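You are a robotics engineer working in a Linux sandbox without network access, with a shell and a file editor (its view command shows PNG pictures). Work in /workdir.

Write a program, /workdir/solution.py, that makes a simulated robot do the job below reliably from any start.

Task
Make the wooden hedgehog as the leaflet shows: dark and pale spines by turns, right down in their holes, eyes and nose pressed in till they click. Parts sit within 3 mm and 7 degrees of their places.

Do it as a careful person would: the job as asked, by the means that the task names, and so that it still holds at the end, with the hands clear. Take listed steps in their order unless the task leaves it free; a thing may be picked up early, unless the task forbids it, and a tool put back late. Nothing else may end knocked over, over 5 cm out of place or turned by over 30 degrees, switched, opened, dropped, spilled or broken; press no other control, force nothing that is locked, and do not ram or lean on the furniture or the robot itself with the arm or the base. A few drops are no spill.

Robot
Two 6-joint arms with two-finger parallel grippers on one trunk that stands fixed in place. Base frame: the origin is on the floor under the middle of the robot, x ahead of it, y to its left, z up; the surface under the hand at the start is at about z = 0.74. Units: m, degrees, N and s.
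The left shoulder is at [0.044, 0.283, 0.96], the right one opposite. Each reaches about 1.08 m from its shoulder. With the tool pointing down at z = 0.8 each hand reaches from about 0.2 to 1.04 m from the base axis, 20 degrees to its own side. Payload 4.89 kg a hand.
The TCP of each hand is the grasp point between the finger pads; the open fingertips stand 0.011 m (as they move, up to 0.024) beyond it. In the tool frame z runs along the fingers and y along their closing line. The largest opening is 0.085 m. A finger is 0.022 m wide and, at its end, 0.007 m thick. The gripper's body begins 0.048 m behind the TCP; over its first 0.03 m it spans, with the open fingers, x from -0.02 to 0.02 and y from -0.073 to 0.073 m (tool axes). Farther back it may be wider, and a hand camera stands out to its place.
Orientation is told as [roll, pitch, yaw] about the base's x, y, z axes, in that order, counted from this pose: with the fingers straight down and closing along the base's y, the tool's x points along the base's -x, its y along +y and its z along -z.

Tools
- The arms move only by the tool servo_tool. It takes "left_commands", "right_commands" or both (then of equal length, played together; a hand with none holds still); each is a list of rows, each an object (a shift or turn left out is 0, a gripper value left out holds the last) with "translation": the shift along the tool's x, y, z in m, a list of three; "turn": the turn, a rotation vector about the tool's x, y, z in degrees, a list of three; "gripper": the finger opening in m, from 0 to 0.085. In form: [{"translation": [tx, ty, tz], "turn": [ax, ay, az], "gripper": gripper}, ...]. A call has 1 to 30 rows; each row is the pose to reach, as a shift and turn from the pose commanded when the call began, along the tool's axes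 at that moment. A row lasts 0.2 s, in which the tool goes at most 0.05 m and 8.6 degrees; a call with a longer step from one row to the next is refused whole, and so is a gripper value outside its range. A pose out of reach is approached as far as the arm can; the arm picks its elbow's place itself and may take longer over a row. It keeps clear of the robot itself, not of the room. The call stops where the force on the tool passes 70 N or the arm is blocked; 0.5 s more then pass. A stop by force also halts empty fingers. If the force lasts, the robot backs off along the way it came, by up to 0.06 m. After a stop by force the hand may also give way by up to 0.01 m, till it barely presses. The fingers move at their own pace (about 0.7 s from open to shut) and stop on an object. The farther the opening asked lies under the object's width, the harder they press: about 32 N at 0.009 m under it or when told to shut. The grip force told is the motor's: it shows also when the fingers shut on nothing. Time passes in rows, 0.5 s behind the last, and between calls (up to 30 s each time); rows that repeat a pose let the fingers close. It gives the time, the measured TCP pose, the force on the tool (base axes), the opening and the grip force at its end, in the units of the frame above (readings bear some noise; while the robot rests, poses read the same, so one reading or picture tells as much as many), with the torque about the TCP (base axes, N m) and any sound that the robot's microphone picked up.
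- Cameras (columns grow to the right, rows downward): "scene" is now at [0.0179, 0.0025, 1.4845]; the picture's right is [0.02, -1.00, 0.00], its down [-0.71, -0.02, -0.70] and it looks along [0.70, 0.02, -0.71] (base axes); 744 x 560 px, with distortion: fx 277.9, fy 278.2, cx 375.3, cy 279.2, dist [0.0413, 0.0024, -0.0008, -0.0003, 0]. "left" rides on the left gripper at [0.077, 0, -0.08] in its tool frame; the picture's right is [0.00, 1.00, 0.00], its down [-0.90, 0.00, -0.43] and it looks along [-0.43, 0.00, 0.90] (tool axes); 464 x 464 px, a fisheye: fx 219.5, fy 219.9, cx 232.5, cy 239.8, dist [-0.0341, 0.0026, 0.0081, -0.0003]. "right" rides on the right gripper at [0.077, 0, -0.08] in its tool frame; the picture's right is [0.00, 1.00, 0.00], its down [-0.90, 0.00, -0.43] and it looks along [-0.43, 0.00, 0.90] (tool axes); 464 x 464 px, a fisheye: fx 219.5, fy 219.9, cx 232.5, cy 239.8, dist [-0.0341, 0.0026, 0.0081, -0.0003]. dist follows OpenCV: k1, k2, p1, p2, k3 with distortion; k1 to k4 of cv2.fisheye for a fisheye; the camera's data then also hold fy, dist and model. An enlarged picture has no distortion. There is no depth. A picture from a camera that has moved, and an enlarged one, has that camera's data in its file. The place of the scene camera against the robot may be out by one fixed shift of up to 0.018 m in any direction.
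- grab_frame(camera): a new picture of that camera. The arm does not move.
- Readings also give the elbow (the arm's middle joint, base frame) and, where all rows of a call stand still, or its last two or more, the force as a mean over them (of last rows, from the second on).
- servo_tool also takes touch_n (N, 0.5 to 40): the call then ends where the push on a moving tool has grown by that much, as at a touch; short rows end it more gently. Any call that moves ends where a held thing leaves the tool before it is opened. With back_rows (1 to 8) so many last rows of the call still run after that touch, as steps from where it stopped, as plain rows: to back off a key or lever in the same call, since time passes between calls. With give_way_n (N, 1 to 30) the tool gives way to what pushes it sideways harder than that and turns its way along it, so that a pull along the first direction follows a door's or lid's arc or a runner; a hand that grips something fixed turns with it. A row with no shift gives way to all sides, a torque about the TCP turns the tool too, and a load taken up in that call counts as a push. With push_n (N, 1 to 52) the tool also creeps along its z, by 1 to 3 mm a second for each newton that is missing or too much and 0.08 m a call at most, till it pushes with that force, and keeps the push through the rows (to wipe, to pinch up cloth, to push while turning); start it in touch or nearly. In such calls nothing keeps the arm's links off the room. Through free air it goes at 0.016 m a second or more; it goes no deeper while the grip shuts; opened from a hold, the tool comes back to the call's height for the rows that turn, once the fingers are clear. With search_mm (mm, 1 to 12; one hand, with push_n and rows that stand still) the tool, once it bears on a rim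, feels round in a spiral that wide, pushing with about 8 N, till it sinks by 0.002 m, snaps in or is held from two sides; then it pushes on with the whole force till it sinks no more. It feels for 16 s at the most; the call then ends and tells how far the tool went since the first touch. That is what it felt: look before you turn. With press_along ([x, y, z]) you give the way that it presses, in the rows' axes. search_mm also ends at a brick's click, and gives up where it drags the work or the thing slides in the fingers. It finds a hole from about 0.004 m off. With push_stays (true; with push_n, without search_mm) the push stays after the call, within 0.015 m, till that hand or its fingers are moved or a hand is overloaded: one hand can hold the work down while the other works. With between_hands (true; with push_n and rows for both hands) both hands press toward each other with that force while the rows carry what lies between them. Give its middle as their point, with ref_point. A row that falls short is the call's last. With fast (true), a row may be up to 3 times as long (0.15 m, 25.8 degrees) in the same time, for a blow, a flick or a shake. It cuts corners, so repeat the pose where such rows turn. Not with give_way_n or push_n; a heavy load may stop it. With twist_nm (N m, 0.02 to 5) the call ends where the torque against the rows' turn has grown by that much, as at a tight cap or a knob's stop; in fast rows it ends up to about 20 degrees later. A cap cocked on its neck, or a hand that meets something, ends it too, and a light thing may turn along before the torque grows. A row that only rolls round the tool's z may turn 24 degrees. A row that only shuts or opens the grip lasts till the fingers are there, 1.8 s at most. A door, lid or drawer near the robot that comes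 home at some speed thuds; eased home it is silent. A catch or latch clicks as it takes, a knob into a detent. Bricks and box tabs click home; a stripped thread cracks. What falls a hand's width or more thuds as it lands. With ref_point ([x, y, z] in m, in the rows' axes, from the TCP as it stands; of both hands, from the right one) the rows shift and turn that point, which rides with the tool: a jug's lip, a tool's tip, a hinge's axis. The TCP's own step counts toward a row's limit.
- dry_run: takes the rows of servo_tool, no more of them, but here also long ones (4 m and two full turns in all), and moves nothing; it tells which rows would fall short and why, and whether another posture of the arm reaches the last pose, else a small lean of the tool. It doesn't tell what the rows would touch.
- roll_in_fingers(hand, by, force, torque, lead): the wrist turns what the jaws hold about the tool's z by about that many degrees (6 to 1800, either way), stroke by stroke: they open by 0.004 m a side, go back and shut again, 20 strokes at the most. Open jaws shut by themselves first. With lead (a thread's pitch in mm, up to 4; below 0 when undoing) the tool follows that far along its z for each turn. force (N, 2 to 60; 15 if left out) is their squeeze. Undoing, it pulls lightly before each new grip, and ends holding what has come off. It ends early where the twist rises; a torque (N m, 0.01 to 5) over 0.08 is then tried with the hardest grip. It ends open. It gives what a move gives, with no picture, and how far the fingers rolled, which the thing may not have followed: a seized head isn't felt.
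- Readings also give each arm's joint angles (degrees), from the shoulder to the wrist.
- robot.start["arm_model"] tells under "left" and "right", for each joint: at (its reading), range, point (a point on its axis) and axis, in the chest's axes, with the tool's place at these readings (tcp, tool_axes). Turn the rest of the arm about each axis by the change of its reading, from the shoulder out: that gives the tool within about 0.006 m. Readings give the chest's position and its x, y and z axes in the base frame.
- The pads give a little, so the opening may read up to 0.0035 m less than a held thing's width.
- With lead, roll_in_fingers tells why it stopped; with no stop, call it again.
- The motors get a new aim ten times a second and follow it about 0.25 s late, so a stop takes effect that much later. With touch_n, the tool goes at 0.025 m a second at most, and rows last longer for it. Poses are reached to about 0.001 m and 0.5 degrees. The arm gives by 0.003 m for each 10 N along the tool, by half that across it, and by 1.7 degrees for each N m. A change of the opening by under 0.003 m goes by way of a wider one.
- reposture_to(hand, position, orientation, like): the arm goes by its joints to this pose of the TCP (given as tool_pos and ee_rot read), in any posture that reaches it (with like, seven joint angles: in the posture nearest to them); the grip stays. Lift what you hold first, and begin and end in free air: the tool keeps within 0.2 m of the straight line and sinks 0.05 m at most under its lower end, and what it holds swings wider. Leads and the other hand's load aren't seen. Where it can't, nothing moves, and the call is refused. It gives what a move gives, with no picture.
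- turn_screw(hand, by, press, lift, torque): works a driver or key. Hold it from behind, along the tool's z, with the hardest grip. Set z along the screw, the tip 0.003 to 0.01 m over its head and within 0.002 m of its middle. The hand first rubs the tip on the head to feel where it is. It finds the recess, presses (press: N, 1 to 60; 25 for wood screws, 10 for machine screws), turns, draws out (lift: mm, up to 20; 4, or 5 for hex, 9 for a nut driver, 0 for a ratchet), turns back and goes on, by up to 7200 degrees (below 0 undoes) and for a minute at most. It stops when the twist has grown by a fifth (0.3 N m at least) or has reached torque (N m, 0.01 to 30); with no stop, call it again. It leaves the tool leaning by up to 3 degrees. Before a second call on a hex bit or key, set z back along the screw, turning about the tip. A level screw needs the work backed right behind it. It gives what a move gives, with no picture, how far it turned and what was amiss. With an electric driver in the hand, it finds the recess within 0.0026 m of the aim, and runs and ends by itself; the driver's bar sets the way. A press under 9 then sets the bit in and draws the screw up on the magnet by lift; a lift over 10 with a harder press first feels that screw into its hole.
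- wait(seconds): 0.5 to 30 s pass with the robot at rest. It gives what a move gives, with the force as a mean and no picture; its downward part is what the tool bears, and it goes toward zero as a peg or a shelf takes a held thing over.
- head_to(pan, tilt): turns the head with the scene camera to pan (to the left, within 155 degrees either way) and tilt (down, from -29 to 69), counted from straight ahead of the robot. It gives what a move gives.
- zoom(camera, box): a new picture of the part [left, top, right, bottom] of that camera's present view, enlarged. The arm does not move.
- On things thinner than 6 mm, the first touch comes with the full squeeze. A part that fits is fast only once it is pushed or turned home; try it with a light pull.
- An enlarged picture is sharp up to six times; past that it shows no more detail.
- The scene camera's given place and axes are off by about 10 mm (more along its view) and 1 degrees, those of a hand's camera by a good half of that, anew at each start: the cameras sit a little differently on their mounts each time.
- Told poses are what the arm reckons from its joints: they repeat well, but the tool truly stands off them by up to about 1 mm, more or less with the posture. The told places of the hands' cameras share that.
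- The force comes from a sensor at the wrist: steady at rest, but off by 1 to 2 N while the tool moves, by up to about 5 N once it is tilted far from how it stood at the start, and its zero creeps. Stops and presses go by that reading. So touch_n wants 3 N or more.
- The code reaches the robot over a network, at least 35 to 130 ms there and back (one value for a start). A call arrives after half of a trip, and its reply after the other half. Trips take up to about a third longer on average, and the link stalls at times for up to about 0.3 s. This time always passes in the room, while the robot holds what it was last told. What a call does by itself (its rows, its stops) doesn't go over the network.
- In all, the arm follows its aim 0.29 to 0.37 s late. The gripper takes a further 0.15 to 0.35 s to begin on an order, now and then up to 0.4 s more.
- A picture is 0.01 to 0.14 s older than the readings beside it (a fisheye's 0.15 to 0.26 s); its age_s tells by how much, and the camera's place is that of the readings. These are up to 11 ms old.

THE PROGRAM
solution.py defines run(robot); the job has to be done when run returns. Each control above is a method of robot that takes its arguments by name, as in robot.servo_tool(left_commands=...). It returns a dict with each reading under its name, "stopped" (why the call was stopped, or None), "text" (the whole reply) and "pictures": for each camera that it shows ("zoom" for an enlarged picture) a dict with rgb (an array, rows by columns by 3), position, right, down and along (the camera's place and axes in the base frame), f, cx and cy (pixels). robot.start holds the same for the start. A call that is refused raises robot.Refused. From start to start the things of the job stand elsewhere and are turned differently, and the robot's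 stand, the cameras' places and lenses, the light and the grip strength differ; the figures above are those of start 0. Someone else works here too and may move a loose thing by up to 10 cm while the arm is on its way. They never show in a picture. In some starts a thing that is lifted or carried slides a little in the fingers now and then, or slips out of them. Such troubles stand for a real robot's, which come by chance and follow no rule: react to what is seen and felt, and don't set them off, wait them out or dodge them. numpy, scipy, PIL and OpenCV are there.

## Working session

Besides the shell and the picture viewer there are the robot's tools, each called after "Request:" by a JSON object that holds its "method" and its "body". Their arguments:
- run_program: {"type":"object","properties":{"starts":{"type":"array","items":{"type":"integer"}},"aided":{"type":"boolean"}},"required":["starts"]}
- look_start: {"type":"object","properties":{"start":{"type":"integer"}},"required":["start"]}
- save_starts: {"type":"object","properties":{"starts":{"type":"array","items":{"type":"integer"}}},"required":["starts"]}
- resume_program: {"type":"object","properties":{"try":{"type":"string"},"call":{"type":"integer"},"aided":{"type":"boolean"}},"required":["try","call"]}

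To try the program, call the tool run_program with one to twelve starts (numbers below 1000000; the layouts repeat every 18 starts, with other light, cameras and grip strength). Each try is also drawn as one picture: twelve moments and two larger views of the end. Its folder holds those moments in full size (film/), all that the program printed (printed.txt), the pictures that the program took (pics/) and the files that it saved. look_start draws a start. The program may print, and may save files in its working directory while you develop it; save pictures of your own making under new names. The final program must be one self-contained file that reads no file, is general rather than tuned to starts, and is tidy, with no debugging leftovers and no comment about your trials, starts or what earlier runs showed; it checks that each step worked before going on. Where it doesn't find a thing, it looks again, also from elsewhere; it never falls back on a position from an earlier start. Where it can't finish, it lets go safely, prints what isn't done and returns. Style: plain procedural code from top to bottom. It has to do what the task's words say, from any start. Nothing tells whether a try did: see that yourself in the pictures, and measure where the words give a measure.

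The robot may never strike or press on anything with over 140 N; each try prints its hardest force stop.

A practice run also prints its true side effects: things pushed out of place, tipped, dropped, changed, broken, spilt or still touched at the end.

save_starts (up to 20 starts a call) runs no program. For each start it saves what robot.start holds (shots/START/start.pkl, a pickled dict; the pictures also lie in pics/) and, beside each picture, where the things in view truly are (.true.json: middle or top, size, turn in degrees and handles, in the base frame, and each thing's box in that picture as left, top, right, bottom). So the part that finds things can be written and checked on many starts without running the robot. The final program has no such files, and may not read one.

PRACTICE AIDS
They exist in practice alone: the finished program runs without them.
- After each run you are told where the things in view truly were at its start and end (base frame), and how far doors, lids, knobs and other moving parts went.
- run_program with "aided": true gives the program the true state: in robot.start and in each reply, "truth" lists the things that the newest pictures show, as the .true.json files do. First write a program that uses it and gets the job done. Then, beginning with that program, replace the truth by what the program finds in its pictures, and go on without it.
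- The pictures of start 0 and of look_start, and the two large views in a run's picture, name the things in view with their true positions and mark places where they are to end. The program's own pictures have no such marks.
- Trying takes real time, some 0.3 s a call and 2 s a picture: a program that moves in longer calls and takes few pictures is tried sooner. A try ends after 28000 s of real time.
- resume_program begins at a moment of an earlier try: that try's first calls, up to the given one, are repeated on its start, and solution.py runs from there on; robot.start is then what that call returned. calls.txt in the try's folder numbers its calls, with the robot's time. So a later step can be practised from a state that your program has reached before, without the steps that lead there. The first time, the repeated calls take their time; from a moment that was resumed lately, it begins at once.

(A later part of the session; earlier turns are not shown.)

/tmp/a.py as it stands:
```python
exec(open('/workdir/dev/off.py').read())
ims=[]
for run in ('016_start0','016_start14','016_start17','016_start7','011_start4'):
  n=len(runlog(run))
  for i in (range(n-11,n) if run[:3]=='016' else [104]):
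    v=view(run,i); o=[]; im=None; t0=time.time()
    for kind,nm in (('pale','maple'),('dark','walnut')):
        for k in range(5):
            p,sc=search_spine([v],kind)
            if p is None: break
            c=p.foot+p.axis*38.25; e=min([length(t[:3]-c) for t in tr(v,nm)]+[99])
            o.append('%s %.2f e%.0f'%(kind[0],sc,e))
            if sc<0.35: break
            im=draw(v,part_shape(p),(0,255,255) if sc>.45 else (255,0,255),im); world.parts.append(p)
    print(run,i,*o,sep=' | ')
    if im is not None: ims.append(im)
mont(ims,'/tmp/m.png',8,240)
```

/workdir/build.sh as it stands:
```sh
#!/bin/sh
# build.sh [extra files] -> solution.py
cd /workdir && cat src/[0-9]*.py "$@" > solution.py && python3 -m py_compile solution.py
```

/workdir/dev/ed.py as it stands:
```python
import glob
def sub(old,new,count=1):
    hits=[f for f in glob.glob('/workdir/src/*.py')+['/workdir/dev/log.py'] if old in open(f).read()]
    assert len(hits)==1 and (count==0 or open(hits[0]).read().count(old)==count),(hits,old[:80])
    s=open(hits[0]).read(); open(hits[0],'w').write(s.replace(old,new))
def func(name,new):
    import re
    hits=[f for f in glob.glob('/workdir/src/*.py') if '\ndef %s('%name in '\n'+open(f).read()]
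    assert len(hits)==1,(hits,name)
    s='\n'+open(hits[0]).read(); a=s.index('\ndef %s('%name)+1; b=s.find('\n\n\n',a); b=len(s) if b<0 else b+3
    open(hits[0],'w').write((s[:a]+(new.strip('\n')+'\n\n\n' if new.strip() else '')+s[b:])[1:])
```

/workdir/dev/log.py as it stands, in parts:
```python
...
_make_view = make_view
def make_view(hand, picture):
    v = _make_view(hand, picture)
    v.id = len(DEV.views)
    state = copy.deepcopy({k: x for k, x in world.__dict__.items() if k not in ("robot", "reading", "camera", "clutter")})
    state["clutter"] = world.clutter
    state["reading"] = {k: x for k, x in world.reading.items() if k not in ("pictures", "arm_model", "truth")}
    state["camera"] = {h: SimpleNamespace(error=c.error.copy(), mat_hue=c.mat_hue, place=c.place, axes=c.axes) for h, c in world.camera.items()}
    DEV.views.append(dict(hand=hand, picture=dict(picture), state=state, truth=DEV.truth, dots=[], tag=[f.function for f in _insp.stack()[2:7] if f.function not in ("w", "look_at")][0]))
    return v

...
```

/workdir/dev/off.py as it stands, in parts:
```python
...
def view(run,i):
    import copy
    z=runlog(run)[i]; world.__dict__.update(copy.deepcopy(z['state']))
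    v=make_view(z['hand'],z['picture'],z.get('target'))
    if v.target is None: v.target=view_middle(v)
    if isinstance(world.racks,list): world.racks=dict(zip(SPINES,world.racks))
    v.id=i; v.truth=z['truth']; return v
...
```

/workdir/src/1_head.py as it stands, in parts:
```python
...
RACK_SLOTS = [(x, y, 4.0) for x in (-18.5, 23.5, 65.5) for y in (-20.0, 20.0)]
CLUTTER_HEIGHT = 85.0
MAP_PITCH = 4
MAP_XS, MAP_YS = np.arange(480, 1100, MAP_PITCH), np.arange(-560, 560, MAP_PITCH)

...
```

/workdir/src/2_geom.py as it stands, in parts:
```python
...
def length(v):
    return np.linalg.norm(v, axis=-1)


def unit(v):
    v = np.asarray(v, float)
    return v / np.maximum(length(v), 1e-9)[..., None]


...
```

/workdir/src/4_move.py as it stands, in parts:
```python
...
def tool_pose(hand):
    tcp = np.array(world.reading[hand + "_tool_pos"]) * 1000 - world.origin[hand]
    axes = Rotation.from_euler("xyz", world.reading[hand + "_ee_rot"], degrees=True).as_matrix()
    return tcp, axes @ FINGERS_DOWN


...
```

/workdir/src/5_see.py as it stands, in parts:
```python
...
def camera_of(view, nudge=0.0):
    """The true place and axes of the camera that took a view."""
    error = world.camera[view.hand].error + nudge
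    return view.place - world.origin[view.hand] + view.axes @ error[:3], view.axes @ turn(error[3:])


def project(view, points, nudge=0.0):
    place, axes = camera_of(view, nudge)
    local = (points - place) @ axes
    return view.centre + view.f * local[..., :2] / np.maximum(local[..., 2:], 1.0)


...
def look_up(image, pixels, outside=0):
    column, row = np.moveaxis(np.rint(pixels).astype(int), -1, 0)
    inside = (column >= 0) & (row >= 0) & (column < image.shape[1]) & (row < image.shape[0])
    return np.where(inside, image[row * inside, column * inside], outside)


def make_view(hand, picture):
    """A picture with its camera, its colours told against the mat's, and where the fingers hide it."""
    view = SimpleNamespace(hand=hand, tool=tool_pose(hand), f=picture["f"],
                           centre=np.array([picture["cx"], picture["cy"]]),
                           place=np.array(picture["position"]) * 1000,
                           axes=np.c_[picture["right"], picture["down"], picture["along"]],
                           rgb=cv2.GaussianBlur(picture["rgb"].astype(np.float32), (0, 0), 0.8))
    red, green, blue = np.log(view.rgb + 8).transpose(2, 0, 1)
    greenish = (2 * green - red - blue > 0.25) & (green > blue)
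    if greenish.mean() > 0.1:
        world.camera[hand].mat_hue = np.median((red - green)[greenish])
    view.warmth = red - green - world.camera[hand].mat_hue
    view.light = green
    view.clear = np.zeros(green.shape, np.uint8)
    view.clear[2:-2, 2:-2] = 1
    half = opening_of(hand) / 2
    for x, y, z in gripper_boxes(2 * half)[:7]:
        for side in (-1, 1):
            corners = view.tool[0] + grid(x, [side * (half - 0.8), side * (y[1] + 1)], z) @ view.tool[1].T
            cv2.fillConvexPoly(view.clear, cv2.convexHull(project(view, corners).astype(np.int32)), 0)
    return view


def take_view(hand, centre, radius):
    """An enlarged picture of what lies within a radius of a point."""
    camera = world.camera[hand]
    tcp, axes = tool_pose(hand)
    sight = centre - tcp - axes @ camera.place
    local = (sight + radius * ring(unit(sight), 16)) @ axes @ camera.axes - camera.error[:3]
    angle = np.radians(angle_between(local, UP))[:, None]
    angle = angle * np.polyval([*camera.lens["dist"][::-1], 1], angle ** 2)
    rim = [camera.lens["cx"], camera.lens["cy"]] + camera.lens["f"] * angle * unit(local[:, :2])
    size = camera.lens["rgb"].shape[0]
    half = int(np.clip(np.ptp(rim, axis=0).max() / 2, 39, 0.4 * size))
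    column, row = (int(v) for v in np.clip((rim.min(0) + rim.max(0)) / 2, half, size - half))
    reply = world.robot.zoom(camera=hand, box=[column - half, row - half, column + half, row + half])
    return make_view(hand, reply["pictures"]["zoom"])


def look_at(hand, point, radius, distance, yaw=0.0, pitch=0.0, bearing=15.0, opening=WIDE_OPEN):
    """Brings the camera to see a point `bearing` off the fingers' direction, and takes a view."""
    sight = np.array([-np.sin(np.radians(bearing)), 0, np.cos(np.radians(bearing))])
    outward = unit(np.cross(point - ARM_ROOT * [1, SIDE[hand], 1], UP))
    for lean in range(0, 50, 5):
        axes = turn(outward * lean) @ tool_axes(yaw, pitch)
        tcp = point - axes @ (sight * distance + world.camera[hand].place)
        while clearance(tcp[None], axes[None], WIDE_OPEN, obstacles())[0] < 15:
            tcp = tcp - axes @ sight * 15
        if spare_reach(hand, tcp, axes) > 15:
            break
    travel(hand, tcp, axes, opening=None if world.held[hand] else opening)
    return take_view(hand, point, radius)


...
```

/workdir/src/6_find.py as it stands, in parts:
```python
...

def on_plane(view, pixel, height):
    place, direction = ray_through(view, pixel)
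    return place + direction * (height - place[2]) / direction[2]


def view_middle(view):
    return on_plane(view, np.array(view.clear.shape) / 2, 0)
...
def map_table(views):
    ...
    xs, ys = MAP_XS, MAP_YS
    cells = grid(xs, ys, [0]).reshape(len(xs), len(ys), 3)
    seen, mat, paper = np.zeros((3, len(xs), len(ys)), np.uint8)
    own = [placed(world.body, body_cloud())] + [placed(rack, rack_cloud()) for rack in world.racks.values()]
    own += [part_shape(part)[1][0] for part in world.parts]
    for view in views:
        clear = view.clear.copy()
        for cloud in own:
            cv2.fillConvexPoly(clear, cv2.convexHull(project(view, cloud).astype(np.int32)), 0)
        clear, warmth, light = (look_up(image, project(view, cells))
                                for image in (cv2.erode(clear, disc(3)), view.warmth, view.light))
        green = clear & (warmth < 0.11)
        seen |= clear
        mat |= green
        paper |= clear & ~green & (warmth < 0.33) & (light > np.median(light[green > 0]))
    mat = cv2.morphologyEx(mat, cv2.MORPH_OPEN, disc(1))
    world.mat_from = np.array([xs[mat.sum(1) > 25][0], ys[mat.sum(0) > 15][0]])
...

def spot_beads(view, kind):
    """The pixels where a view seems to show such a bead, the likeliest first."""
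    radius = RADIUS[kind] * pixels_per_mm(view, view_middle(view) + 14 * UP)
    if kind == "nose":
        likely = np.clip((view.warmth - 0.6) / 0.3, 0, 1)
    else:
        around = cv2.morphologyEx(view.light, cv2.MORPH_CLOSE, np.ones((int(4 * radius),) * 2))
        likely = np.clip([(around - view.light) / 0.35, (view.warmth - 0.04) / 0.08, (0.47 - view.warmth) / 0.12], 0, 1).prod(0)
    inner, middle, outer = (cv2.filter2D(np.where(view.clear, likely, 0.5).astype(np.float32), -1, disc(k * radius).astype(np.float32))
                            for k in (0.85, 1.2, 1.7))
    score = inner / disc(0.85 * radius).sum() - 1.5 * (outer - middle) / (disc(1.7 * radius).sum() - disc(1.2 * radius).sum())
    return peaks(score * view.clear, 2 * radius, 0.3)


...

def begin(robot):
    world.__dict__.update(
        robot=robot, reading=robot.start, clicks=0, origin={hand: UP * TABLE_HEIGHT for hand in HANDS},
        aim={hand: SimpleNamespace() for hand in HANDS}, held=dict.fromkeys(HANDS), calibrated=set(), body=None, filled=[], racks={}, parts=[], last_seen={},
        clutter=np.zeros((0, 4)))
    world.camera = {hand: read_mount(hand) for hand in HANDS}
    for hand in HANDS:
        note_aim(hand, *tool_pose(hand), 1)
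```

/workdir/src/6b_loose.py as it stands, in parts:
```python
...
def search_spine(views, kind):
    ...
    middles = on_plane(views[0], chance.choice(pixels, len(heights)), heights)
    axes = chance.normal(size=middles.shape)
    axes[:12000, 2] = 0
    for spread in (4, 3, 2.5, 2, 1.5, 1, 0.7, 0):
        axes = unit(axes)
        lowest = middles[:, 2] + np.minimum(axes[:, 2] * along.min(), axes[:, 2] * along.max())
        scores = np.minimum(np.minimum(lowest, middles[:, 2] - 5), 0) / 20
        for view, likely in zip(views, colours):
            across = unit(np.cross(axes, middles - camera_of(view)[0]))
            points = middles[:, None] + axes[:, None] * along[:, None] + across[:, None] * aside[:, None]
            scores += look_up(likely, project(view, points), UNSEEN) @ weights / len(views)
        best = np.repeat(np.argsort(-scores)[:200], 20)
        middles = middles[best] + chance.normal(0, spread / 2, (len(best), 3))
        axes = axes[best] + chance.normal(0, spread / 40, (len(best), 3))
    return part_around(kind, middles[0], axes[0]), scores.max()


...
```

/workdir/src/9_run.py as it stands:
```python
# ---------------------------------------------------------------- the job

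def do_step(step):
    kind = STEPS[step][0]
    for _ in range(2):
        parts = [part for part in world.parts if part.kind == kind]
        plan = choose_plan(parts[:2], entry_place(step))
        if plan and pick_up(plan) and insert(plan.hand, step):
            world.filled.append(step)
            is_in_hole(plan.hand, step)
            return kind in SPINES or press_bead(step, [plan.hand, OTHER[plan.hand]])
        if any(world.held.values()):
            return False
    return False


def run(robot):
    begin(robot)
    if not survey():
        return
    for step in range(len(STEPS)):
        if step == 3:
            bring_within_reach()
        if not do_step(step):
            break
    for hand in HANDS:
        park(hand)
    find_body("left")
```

```bash
cd /workdir && cat > /tmp/e.py <<'EOF'
exec(open('/workdir/dev/ed.py').read())
s=open('/workdir/src/6_find.py').read()
a=s.index('def spot_beads('); b=s.index('def begin(')
beg=s[b:]
open('/workdir/src/6_find.py','w').write(s[:a])
r=open('/workdir/src/9_run.py').read()
open('/workdir/src/9_run.py','w').write(r.replace('def run(robot):',beg+'def run(robot):'))
import os
os.rename('/workdir/src/6_find.py','/workdir/src/6a_find.py')
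func('ray_through','''
def ray_through(view, pixels):
    place, axes = camera_of(view)
    return place, unit((pixels - view.centre) / view.f @ axes[:, :2].T + axes[:, 2])


def on_plane(view, pixels, height):
    place, direction = ray_through(view, pixels)
    return place + direction * ((height - place[2]) / direction[..., 2])[..., None]
''')
sub('''def on_plane(view, pixel, height):
    place, direction = ray_through(view, pixel)
    return place + direction * (height - place[2]) / direction[2]


''','')
sub('''def make_view(hand, picture):
    """A picture''','''def paint(view, image, cloud, value):
    """Fills the part of a picture that a convex cloud of points takes up."""
    cv2.fillConvexPoly(image, cv2.convexHull(np.rint(project(view, cloud)).astype(np.int32)), value)


def make_view(hand, picture, target):
    """A picture''')
sub('view = SimpleNamespace(hand=hand, tool=tool_pose(hand), f=picture["f"],','view = SimpleNamespace(hand=hand, target=target, tool=tool_pose(hand), f=picture["f"],')
sub('cv2.fillConvexPoly(view.clear, cv2.convexHull(project(view, corners).astype(np.int32)), 0)','paint(view, view.clear, corners, 0)')
sub('cv2.fillConvexPoly(clear, cv2.convexHull(project(view, cloud).astype(np.int32)), 0)','paint(view, clear, cloud, 0)')
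sub('return make_view(hand, reply["pictures"]["zoom"])','return make_view(hand, reply["pictures"]["zoom"], centre)')
sub('''def look_at(hand,''','''def sight_line(bearing):
    return np.array([-np.sin(np.radians(bearing)), 0, np.cos(np.radians(bearing))])


def look_at(hand,''')
sub('''    sight = np.array([-np.sin(np.radians(bearing)), 0, np.cos(np.radians(bearing))])
''','''    sight = sight_line(bearing)
''')
sub('''def make_view(hand, picture):
    v = _make_view(hand, picture)''','''def make_view(hand, picture, target):
    v = _make_view(hand, picture, target)''')
sub('dict(hand=hand, picture=dict(picture),','dict(hand=hand, target=target, picture=dict(picture),')
sub('CLUTTER_HEIGHT = 85.0\n','CLUTTER_HEIGHT = 85.0\nUNSEEN = 0.35  # how likely a hidden pixel is taken to show what is sought\n')
EOF
python3 /tmp/e.py && ./build.sh && time python3 /tmp/a.py
```

```text
016_start0 | 56 | p 0.99 e3 | p 0.75 e20 | p 0.69 e24 | p 0.63 e37 | p 0.62 e19 | d 0.97 e3 | d 0.68 e41 | d 0.67 e37 | d 0.66 e59 | d 0.63 e54
016_start0 | 57 | p 0.74 e60 | p 0.69 e35 | p 0.70 e39 | p 0.66 e99 | p 0.49 e99 | d 0.70 e99 | d 0.67 e99 | d 0.66 e79 | d 0.66 e79 | d 0.65 e99
016_start0 | 58 | p 0.54 e99 | p 0.47 e99 | p 0.39 e99 | p 0.57 e51 | d 0.71 e99 | d 0.69 e83 | d 0.67 e99 | d 0.69 e99 | d 0.68 e99
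016_start0 | 59 | p 0.96 e1 | p 0.80 e39 | p 0.78 e45 | p 0.70 e26 | p 0.73 e41 | d 0.77 e99 | d 0.68 e53 | d 0.66 e67 | d 0.64 e60 | d 0.68 e58
016_start0 | 60 | p 0.83 e23 | p 0.79 e12 | p 0.81 e65 | p 0.66 e49 | p 0.66 e34 | d 0.78 e50 | d 0.70 e55 | d 0.68 e59 | d 0.68 e47 | d 0.63 e62
016_start0 | 61 | p 0.99 e1 | p 0.74 e35 | p 0.65 e37 | p 0.62 e31 | p 0.61 e32 | d 0.95 e4 | d 0.67 e54 | d 0.64 e39 | d 0.64 e58 | d 0.54 e59
016_start0 | 62 | p 0.71 e33 | p 0.70 e45 | p 0.57 e18 | p 0.36 e37 | d 0.98 e1 | d 0.75 e62 | d 0.69 e56 | d 0.66 e43 | d 0.65 e16
016_start0 | 63 | p 0.73 e99 | d 0.94 e3 | d 0.70 e51 | d 0.60 e90 | d 0.55 e89
016_start0 | 64 | d 0.96 e2 | d 0.71 e2 | d 0.69 e80 | d 0.66 e81 | d 0.49 e11
016_start0 | 65 | p 0.73 e99 | p 0.73 e99 | d 0.58 e89 | d 0.50 e50
016_start0 | 66 | p 0.68 e99 | p 0.71 e99 | d 0.81 e2 | d 0.71 e78 | d 0.67 e40 | d 0.51 e99 | d 0.43 e99
016_start14 | 53 | p 0.97 e3 | p 0.95 e0 | p 0.82 e64 | p 0.67 e19 | p 0.68 e32 | d 0.83 e5 | d 0.88 e6 | d 0.77 e75 | d 0.70 e37 | d 0.69 e47
016_start14 | 54 | p 0.79 e17 | p 0.69 e99 | p 0.63 e99 | p 0.50 e23 | d 0.66 e99 | d 0.62 e99 | d 0.59 e99 | d 0.56 e99
016_start14 | 55 | p 0.89 e22 | p 0.55 e99 | p 0.61 e50 | p 0.47 e99 | p 0.42 e12 | d 0.65 e99 | d 0.64 e99 | d 0.64 e99 | d 0.63 e99 | d 0.60 e99
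016_start14 | 56 | p 0.95 e1 | p 0.94 e2 | p 0.88 e11 | p 0.58 e64 | p 0.55 e14 | d 0.60 e99 | d 0.58 e99 | d 0.48 e50 | d 0.46 e51 | d 0.42 e73
016_start14 | 57 | p 0.98 e1 | p 0.89 e9 | p 0.84 e10 | p 0.80 e41 | p 0.77 e78 | d 0.47 e99 | d 0.46 e78 | d 0.41 e52
016_start14 | 58 | p 0.97 e3 | p 0.95 e5 | p 0.84 e71 | p 0.71 e25 | p 0.59 e43 | d 0.83 e8 | d 0.85 e2 | d 0.56 e60 | d 0.54 e57 | d 0.54 e45
016_start14 | 59 | p 0.99 e6 | p 0.79 e48 | p 0.73 e63 | p 0.56 e26 | p 0.48 e37 | d 0.79 e39 | d 0.73 e49 | d 0.72 e64 | d 0.65 e46 | d 0.63 e51
016_start14 | 60 | p 0.68 e99 | p 0.64 e99 | d 0.94 e16 | d 0.84 e5 | d 0.88 e5 | d 0.66 e55 | d 0.67 e38
016_start14 | 61 | d 0.94 e31 | d 0.76 e45 | d 0.84 e42 | d 0.79 e51 | d 0.73 e44
016_start14 | 62 | p 0.69 e99 | p 0.66 e99 | d 0.92 e17 | d 0.63 e1
016_start14 | 63 | p 0.70 e99 | p 0.64 e99 | p 0.61 e99 | p 0.50 e99 | d 0.91 e58 | d 0.68 e42 | d 0.57 e99
016_start17 | 56 | p 0.96 e6 | p 0.94 e2 | p 0.80 e3 | p 0.82 e19 | d 0.97 e3 | d 0.92 e2 | d 0.65 e43 | d 0.54 e48 | d 0.58 e99
016_start17 | 57 | p 0.69 e51 | p 0.63 e39 | p 0.61 e52 | p 0.51 e99 | p 0.55 e45 | d 0.68 e99 | d 0.65 e99 | d 0.60 e99 | d 0.57 e99
016_start17 | 58 | p 0.49 e99 | p 0.47 e99 | p 0.56 e79 | p 0.33 e99 | d 0.66 e99 | d 0.69 e99 | d 0.65 e99 | d 0.64 e99 | d 0.63 e99
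016_start17 | 59 | p 0.97 e5 | p 0.92 e2 | p 0.86 e1 | p 0.91 e3 | p 0.69 e99 | d 0.69 e45 | d 0.69 e59 | d 0.69 e61 | d 0.70 e46 | d 0.64 e56
016_start17 | 60 | p 0.97 e0 | p 0.87 e25 | p 0.79 e33 | p 0.84 e37 | p 0.60 e37 | d 0.74 e53 | d 0.67 e62 | d 0.66 e60 | d 0.53 e99 | d 0.55 e46
016_start17 | 61 | p 0.97 e7 | p 0.94 e3 | p 0.79 e6 | p 0.78 e14 | d 0.93 e2 | d 0.83 e6 | d 0.60 e58 | d 0.60 e53 | d 0.56 e38
016_start17 | 62 | p 0.99 e2 | p 0.87 e34 | p 0.66 e43 | p 0.58 e38 | p 0.45 e42 | d 0.94 e2 | d 0.92 e2 | d 0.65 e50 | d 0.63 e54 | d 0.59 e48
016_start17 | 63 | p 0.69 e99 | p 0.64 e99 | d 0.95 e2 | d 0.85 e3 | d 0.70 e73 | d 0.66 e53 | d 0.66 e98
016_start17 | 64 | d 0.92 e2 | d 0.90 e34 | d 0.59 e33 | d 0.53 e99 | d 0.59 e99
016_start17 | 65 | p 0.64 e99 | d 0.86 e36 | d 0.67 e99 | d 0.58 e93 | d 0.50 e40 | d 0.52 e51
016_start17 | 66 | p 0.70 e99 | p 0.65 e99 | p 0.62 e99 | d 0.96 e2 | d 0.67 e88 | d 0.64 e96 | d 0.62 e99 | d 0.51 e99
016_start7 | 65 | p 0.97 e2 | p 0.97 e1 | p 0.88 e58 | p 0.57 e25 | p 0.67 e99 | d 0.95 e2 | d 0.91 e1 | d 0.88 e1 | d 0.71 e63 | d 0.61 e42
016_start7 | 66 | p 0.86 e32 | p 0.64 e48 | p 0.56 e45 | p 0.55 e58 | d 0.70 e99 | d 0.63 e99 | d 0.64 e99 | d 0.68 e99 | d 0.55 e99
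016_start7 | 67 | p 0.56 e81 | p 0.63 e53 | p 0.49 e99 | p 0.53 e99 | p 0.32 e99 | d 0.67 e99 | d 0.65 e99 | d 0.62 e99 | d 0.66 e99 | d 0.63 e99
016_start7 | 68 | p 0.97 e3 | p 0.97 e4 | p 0.95 e3 | d 0.75 e99 | d 0.71 e60 | d 0.68 e46 | d 0.55 e99 | d 0.54 e99
016_start7 | 69 | p 0.97 e3 | p 0.87 e54 | p 0.76 e93 | p 0.54 e52 | d 0.59 e99
016_start7 | 70 | p 0.98 e7 | p 0.97 e2 | p 0.93 e23 | p 0.63 e49 | p 0.59 e32 | d 0.96 e4 | d 0.90 e3 | d 0.81 e36 | d 0.67 e54 | d 0.67 e48
016_start7 | 71 | p 0.71 e40 | p 0.70 e28 | p 0.68 e54 | p 0.69 e39 | p 0.54 e26 | d 0.88 e39 | d 0.63 e50 | d 0.64 e57 | d 0.63 e39 | d 0.63 e18
016_start7 | 72 | p 0.63 e99 | p 0.61 e99 | d 0.92 e1 | d 0.90 e5 | d 0.90 e2 | d 0.66 e44 | d 0.64 e54
016_start7 | 73 | d 0.97 e2 | d 0.91 e28 | d 0.64 e36 | d 0.52 e99 | d 0.54 e98
016_start7 | 74 | p 0.71 e99 | p 0.67 e99 | d 0.70 e62 | d 0.71 e76 | d 0.69 e75 | d 0.58 e50 | d 0.57 e54
016_start7 | 75 | p 0.66 e99 | p 0.63 e99 | d 0.64 e99 | d 0.60 e99 | d 0.45 e69
011_start4 | 104 | p 0.85 e1 | p 0.66 e99 | p 0.59 e27 | p 0.59 e40 | p 0.66 e99 | d 0.71 e99 | d 0.67 e25 | d 0.60 e32 | d 0.59 e37 | d 0.54 e34
real	1m12.469s
user	1m42.340s
sys	0m5.227s
```

View /tmp/m.png

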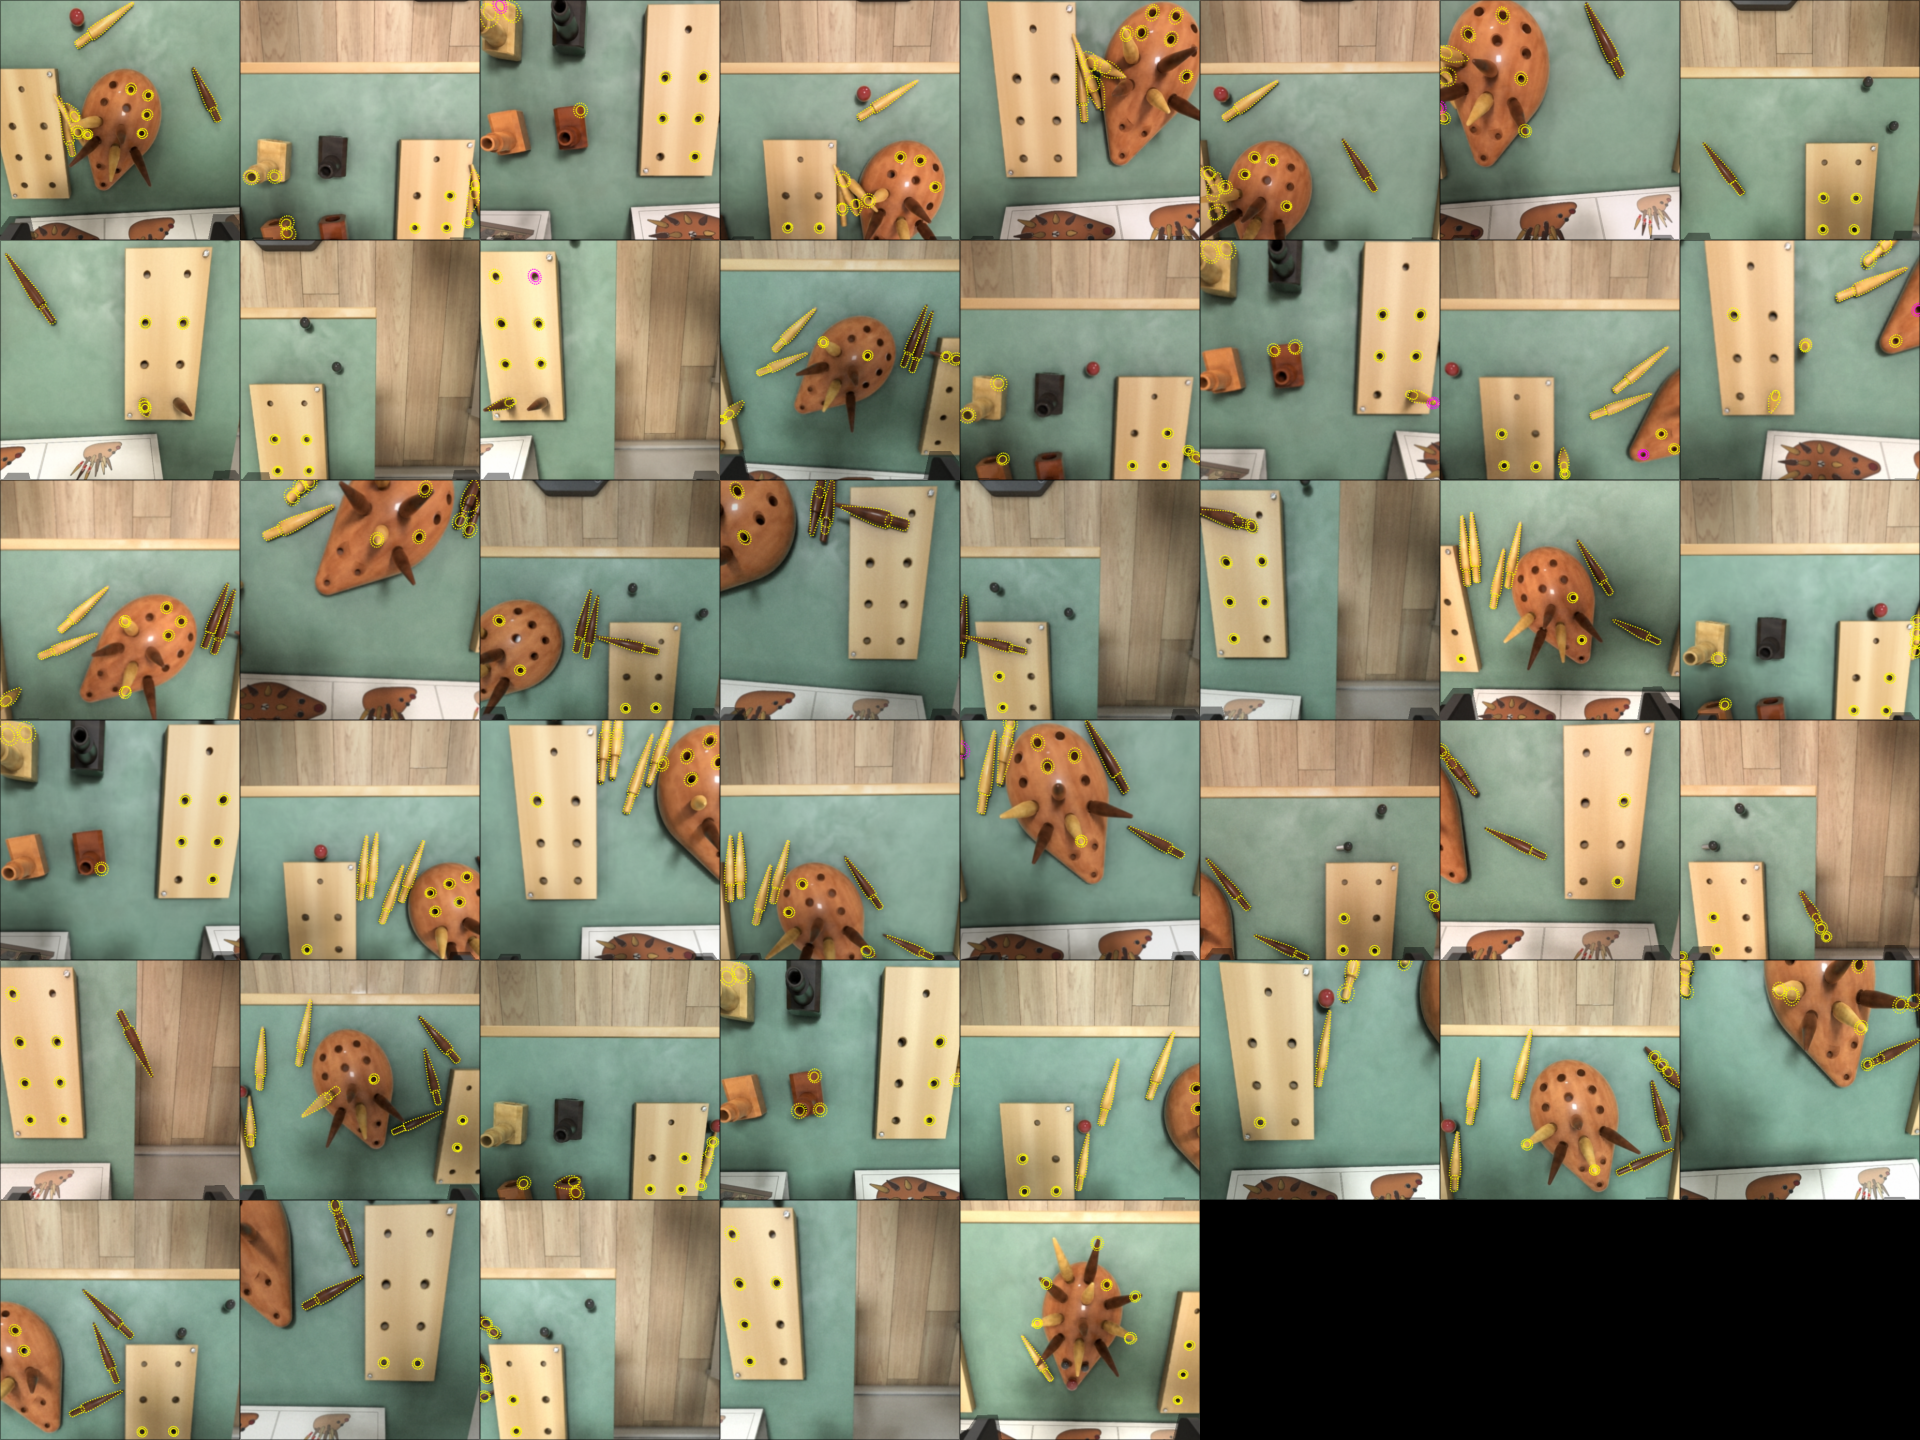

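```bash
cd /workdir && cat > /tmp/e.py <<'EOF'
exec(open('/workdir/dev/ed.py').read())
sub('''            across = unit(np.cross(axes, middles - camera_of(view)[0]))
            points = middles[:, None] + axes[:, None] * along[:, None] + across[:, None] * aside[:, None]
            scores += look_up(likely, project(view, points), UNSEEN) @ weights / len(views)
''','''            across = np.cross(axes, unit(middles - camera_of(view)[0]))
            points = middles[:, None] + axes[:, None] * along[:, None] + unit(across)[:, None] * aside[:, None]
            side_on = np.minimum(length(across) / 0.6, 1)
            scores += side_on * (look_up(likely, project(view, points), UNSEEN) @ weights) / len(views)
''')
EOF
python3 /tmp/e.py && sed -i 's/if sc<0.35: break/if sc<0.45: break/; s/if sc>.45/if sc>.6/' /tmp/a.py && time python3 /tmp/a.py
```

```text
016_start0 | 56 | p 0.99 e6 | p 0.75 e20 | p 0.64 e17 | p 0.51 e30 | p 0.36 e11 | d 0.97 e3 | d 0.47 e71 | d 0.36 e43
016_start0 | 57 | p 0.73 e21 | p 0.45 e99 | p 0.42 e99 | d 0.45 e99
016_start0 | 58 | p 0.37 e99 | d 0.47 e99 | d 0.26 e99
016_start0 | 59 | p 0.96 e1 | p 0.76 e2 | p 0.66 e27 | p 0.60 e12 | p 0.38 e25 | d 0.32 e99
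016_start0 | 60 | p 0.82 e14 | p 0.76 e34 | p 0.67 e21 | p 0.45 e30 | p 0.31 e12 | d 0.33 e28
016_start0 | 61 | p 0.98 e1 | p 0.55 e19 | p 0.39 e17 | d 0.95 e1 | d 0.33 e49
016_start0 | 62 | p 0.46 e15 | p 0.30 e19 | d 0.98 e1 | d 0.32 e64
016_start0 | 63 | p 0.20 e99 | d 0.94 e3 | d 0.29 e64
016_start0 | 64 | d 0.97 e2 | d 0.39 e8
016_start0 | 65 | p 0.24 e99 | d 0.24 e99
016_start0 | 66 | p 0.26 e99 | d 0.67 e23 | d 0.27 e71
016_start14 | 53 | p 0.97 e1 | p 0.95 e1 | p 0.67 e21 | p 0.23 e28 | d 0.83 e1 | d 0.88 e7 | d 0.64 e9 | d 0.32 e38
016_start14 | 54 | p 0.46 e99 | p 0.40 e26 | d 0.46 e99 | d 0.23 e99
016_start14 | 55 | p 0.70 e21 | p 0.37 e99 | d 0.49 e99 | d 0.50 e99 | d 0.26 e99
016_start14 | 56 | p 0.95 e2 | p 0.95 e1 | p 0.65 e15 | p 0.16 e59 | d 0.25 e99
016_start14 | 57 | p 0.98 e1 | p 0.57 e43 | p 0.45 e9 | p 0.25 e22 | d 0.20 e48
016_start14 | 58 | p 0.97 e3 | p 0.95 e3 | p 0.51 e12 | p 0.41 e44 | d 0.84 e2 | d 0.86 e2 | d 0.26 e40
016_start14 | 59 | p 0.99 e0 | p 0.49 e48 | p 0.29 e34 | d 0.64 e40 | d 0.46 e40 | d 0.26 e56
016_start14 | 60 | p 0.27 e99 | d 0.94 e3 | d 0.84 e10 | d 0.88 e5 | d 0.29 e30
016_start14 | 61 | d 0.93 e10 | d 0.77 e34 | d 0.74 e30 | d 0.29 e75
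016_start14 | 62 | p 0.22 e99 | d 0.92 e14 | d 0.63 e3 | d 0.24 e62
016_start14 | 63 | p 0.26 e99 | d 0.84 e18 | d 0.26 e58
016_start17 | 56 | p 0.96 e2 | p 0.94 e4 | p 0.80 e2 | p 0.82 e18 | d 0.98 e2 | d 0.92 e2 | d 0.33 e99
016_start17 | 57 | p 0.51 e20 | p 0.41 e99 | d 0.48 e99 | d 0.24 e99
016_start17 | 58 | p 0.37 e99 | d 0.47 e99 | d 0.26 e99
016_start17 | 59 | p 0.97 e3 | p 0.92 e2 | p 0.85 e2 | p 0.91 e6 | p 0.32 e53 | d 0.32 e58
016_start17 | 60 | p 0.97 e1 | p 0.86 e23 | p 0.79 e24 | p 0.85 e24 | p 0.37 e54 | d 0.30 e45
016_start17 | 61 | p 0.97 e2 | p 0.93 e5 | p 0.79 e5 | p 0.78 e32 | d 0.94 e5 | d 0.85 e7 | d 0.38 e59
016_start17 | 62 | p 0.99 e2 | p 0.87 e31 | p 0.38 e41 | d 0.93 e1 | d 0.92 e2 | d 0.30 e4
016_start17 | 63 | p 0.26 e99 | d 0.95 e3 | d 0.85 e5 | d 0.53 e26 | d 0.32 e99
016_start17 | 64 | d 0.92 e2 | d 0.87 e22 | d 0.22 e99
016_start17 | 65 | p 0.21 e99 | d 0.82 e25 | d 0.34 e28
016_start17 | 66 | p 0.26 e99 | d 0.96 e3 | d 0.26 e99
016_start7 | 65 | p 0.97 e3 | p 0.97 e3 | p 0.88 e61 | p 0.56 e33 | p 0.20 e99 | d 0.95 e0 | d 0.91 e0 | d 0.88 e2 | d 0.24 e81
016_start7 | 66 | p 0.87 e18 | p 0.34 e90 | d 0.45 e99 | d 0.36 e99
016_start7 | 67 | p 0.39 e99 | d 0.52 e99 | d 0.49 e99 | d 0.41 e99
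016_start7 | 68 | p 0.97 e3 | p 0.97 e4 | p 0.95 e3 | d 0.31 e49
016_start7 | 69 | p 0.97 e3 | p 0.61 e27 | p 0.18 e76 | d 0.18 e99
016_start7 | 70 | p 0.98 e7 | p 0.97 e2 | p 0.93 e29 | p 0.55 e7 | p 0.32 e58 | d 0.97 e4 | d 0.90 e3 | d 0.77 e14 | d 0.36 e43
016_start7 | 71 | p 0.44 e62 | d 0.91 e8 | d 0.54 e9 | d 0.47 e40 | d 0.23 e28
016_start7 | 72 | p 0.25 e99 | d 0.92 e2 | d 0.89 e5 | d 0.90 e4 | d 0.24 e42
016_start7 | 73 | d 0.97 e2 | d 0.89 e25 | d 0.30 e71
016_start7 | 74 | p 0.23 e99 | d 0.47 e49 | d 0.38 e86
016_start7 | 75 | p 0.23 e99 | d 0.24 e99
011_start4 | 104 | p 0.85 e3 | p 0.48 e29 | p 0.48 e33 | p 0.40 e26 | d 0.43 e36
real	0m41.366s
user	1m0.280s
sys	0m2.939s
```

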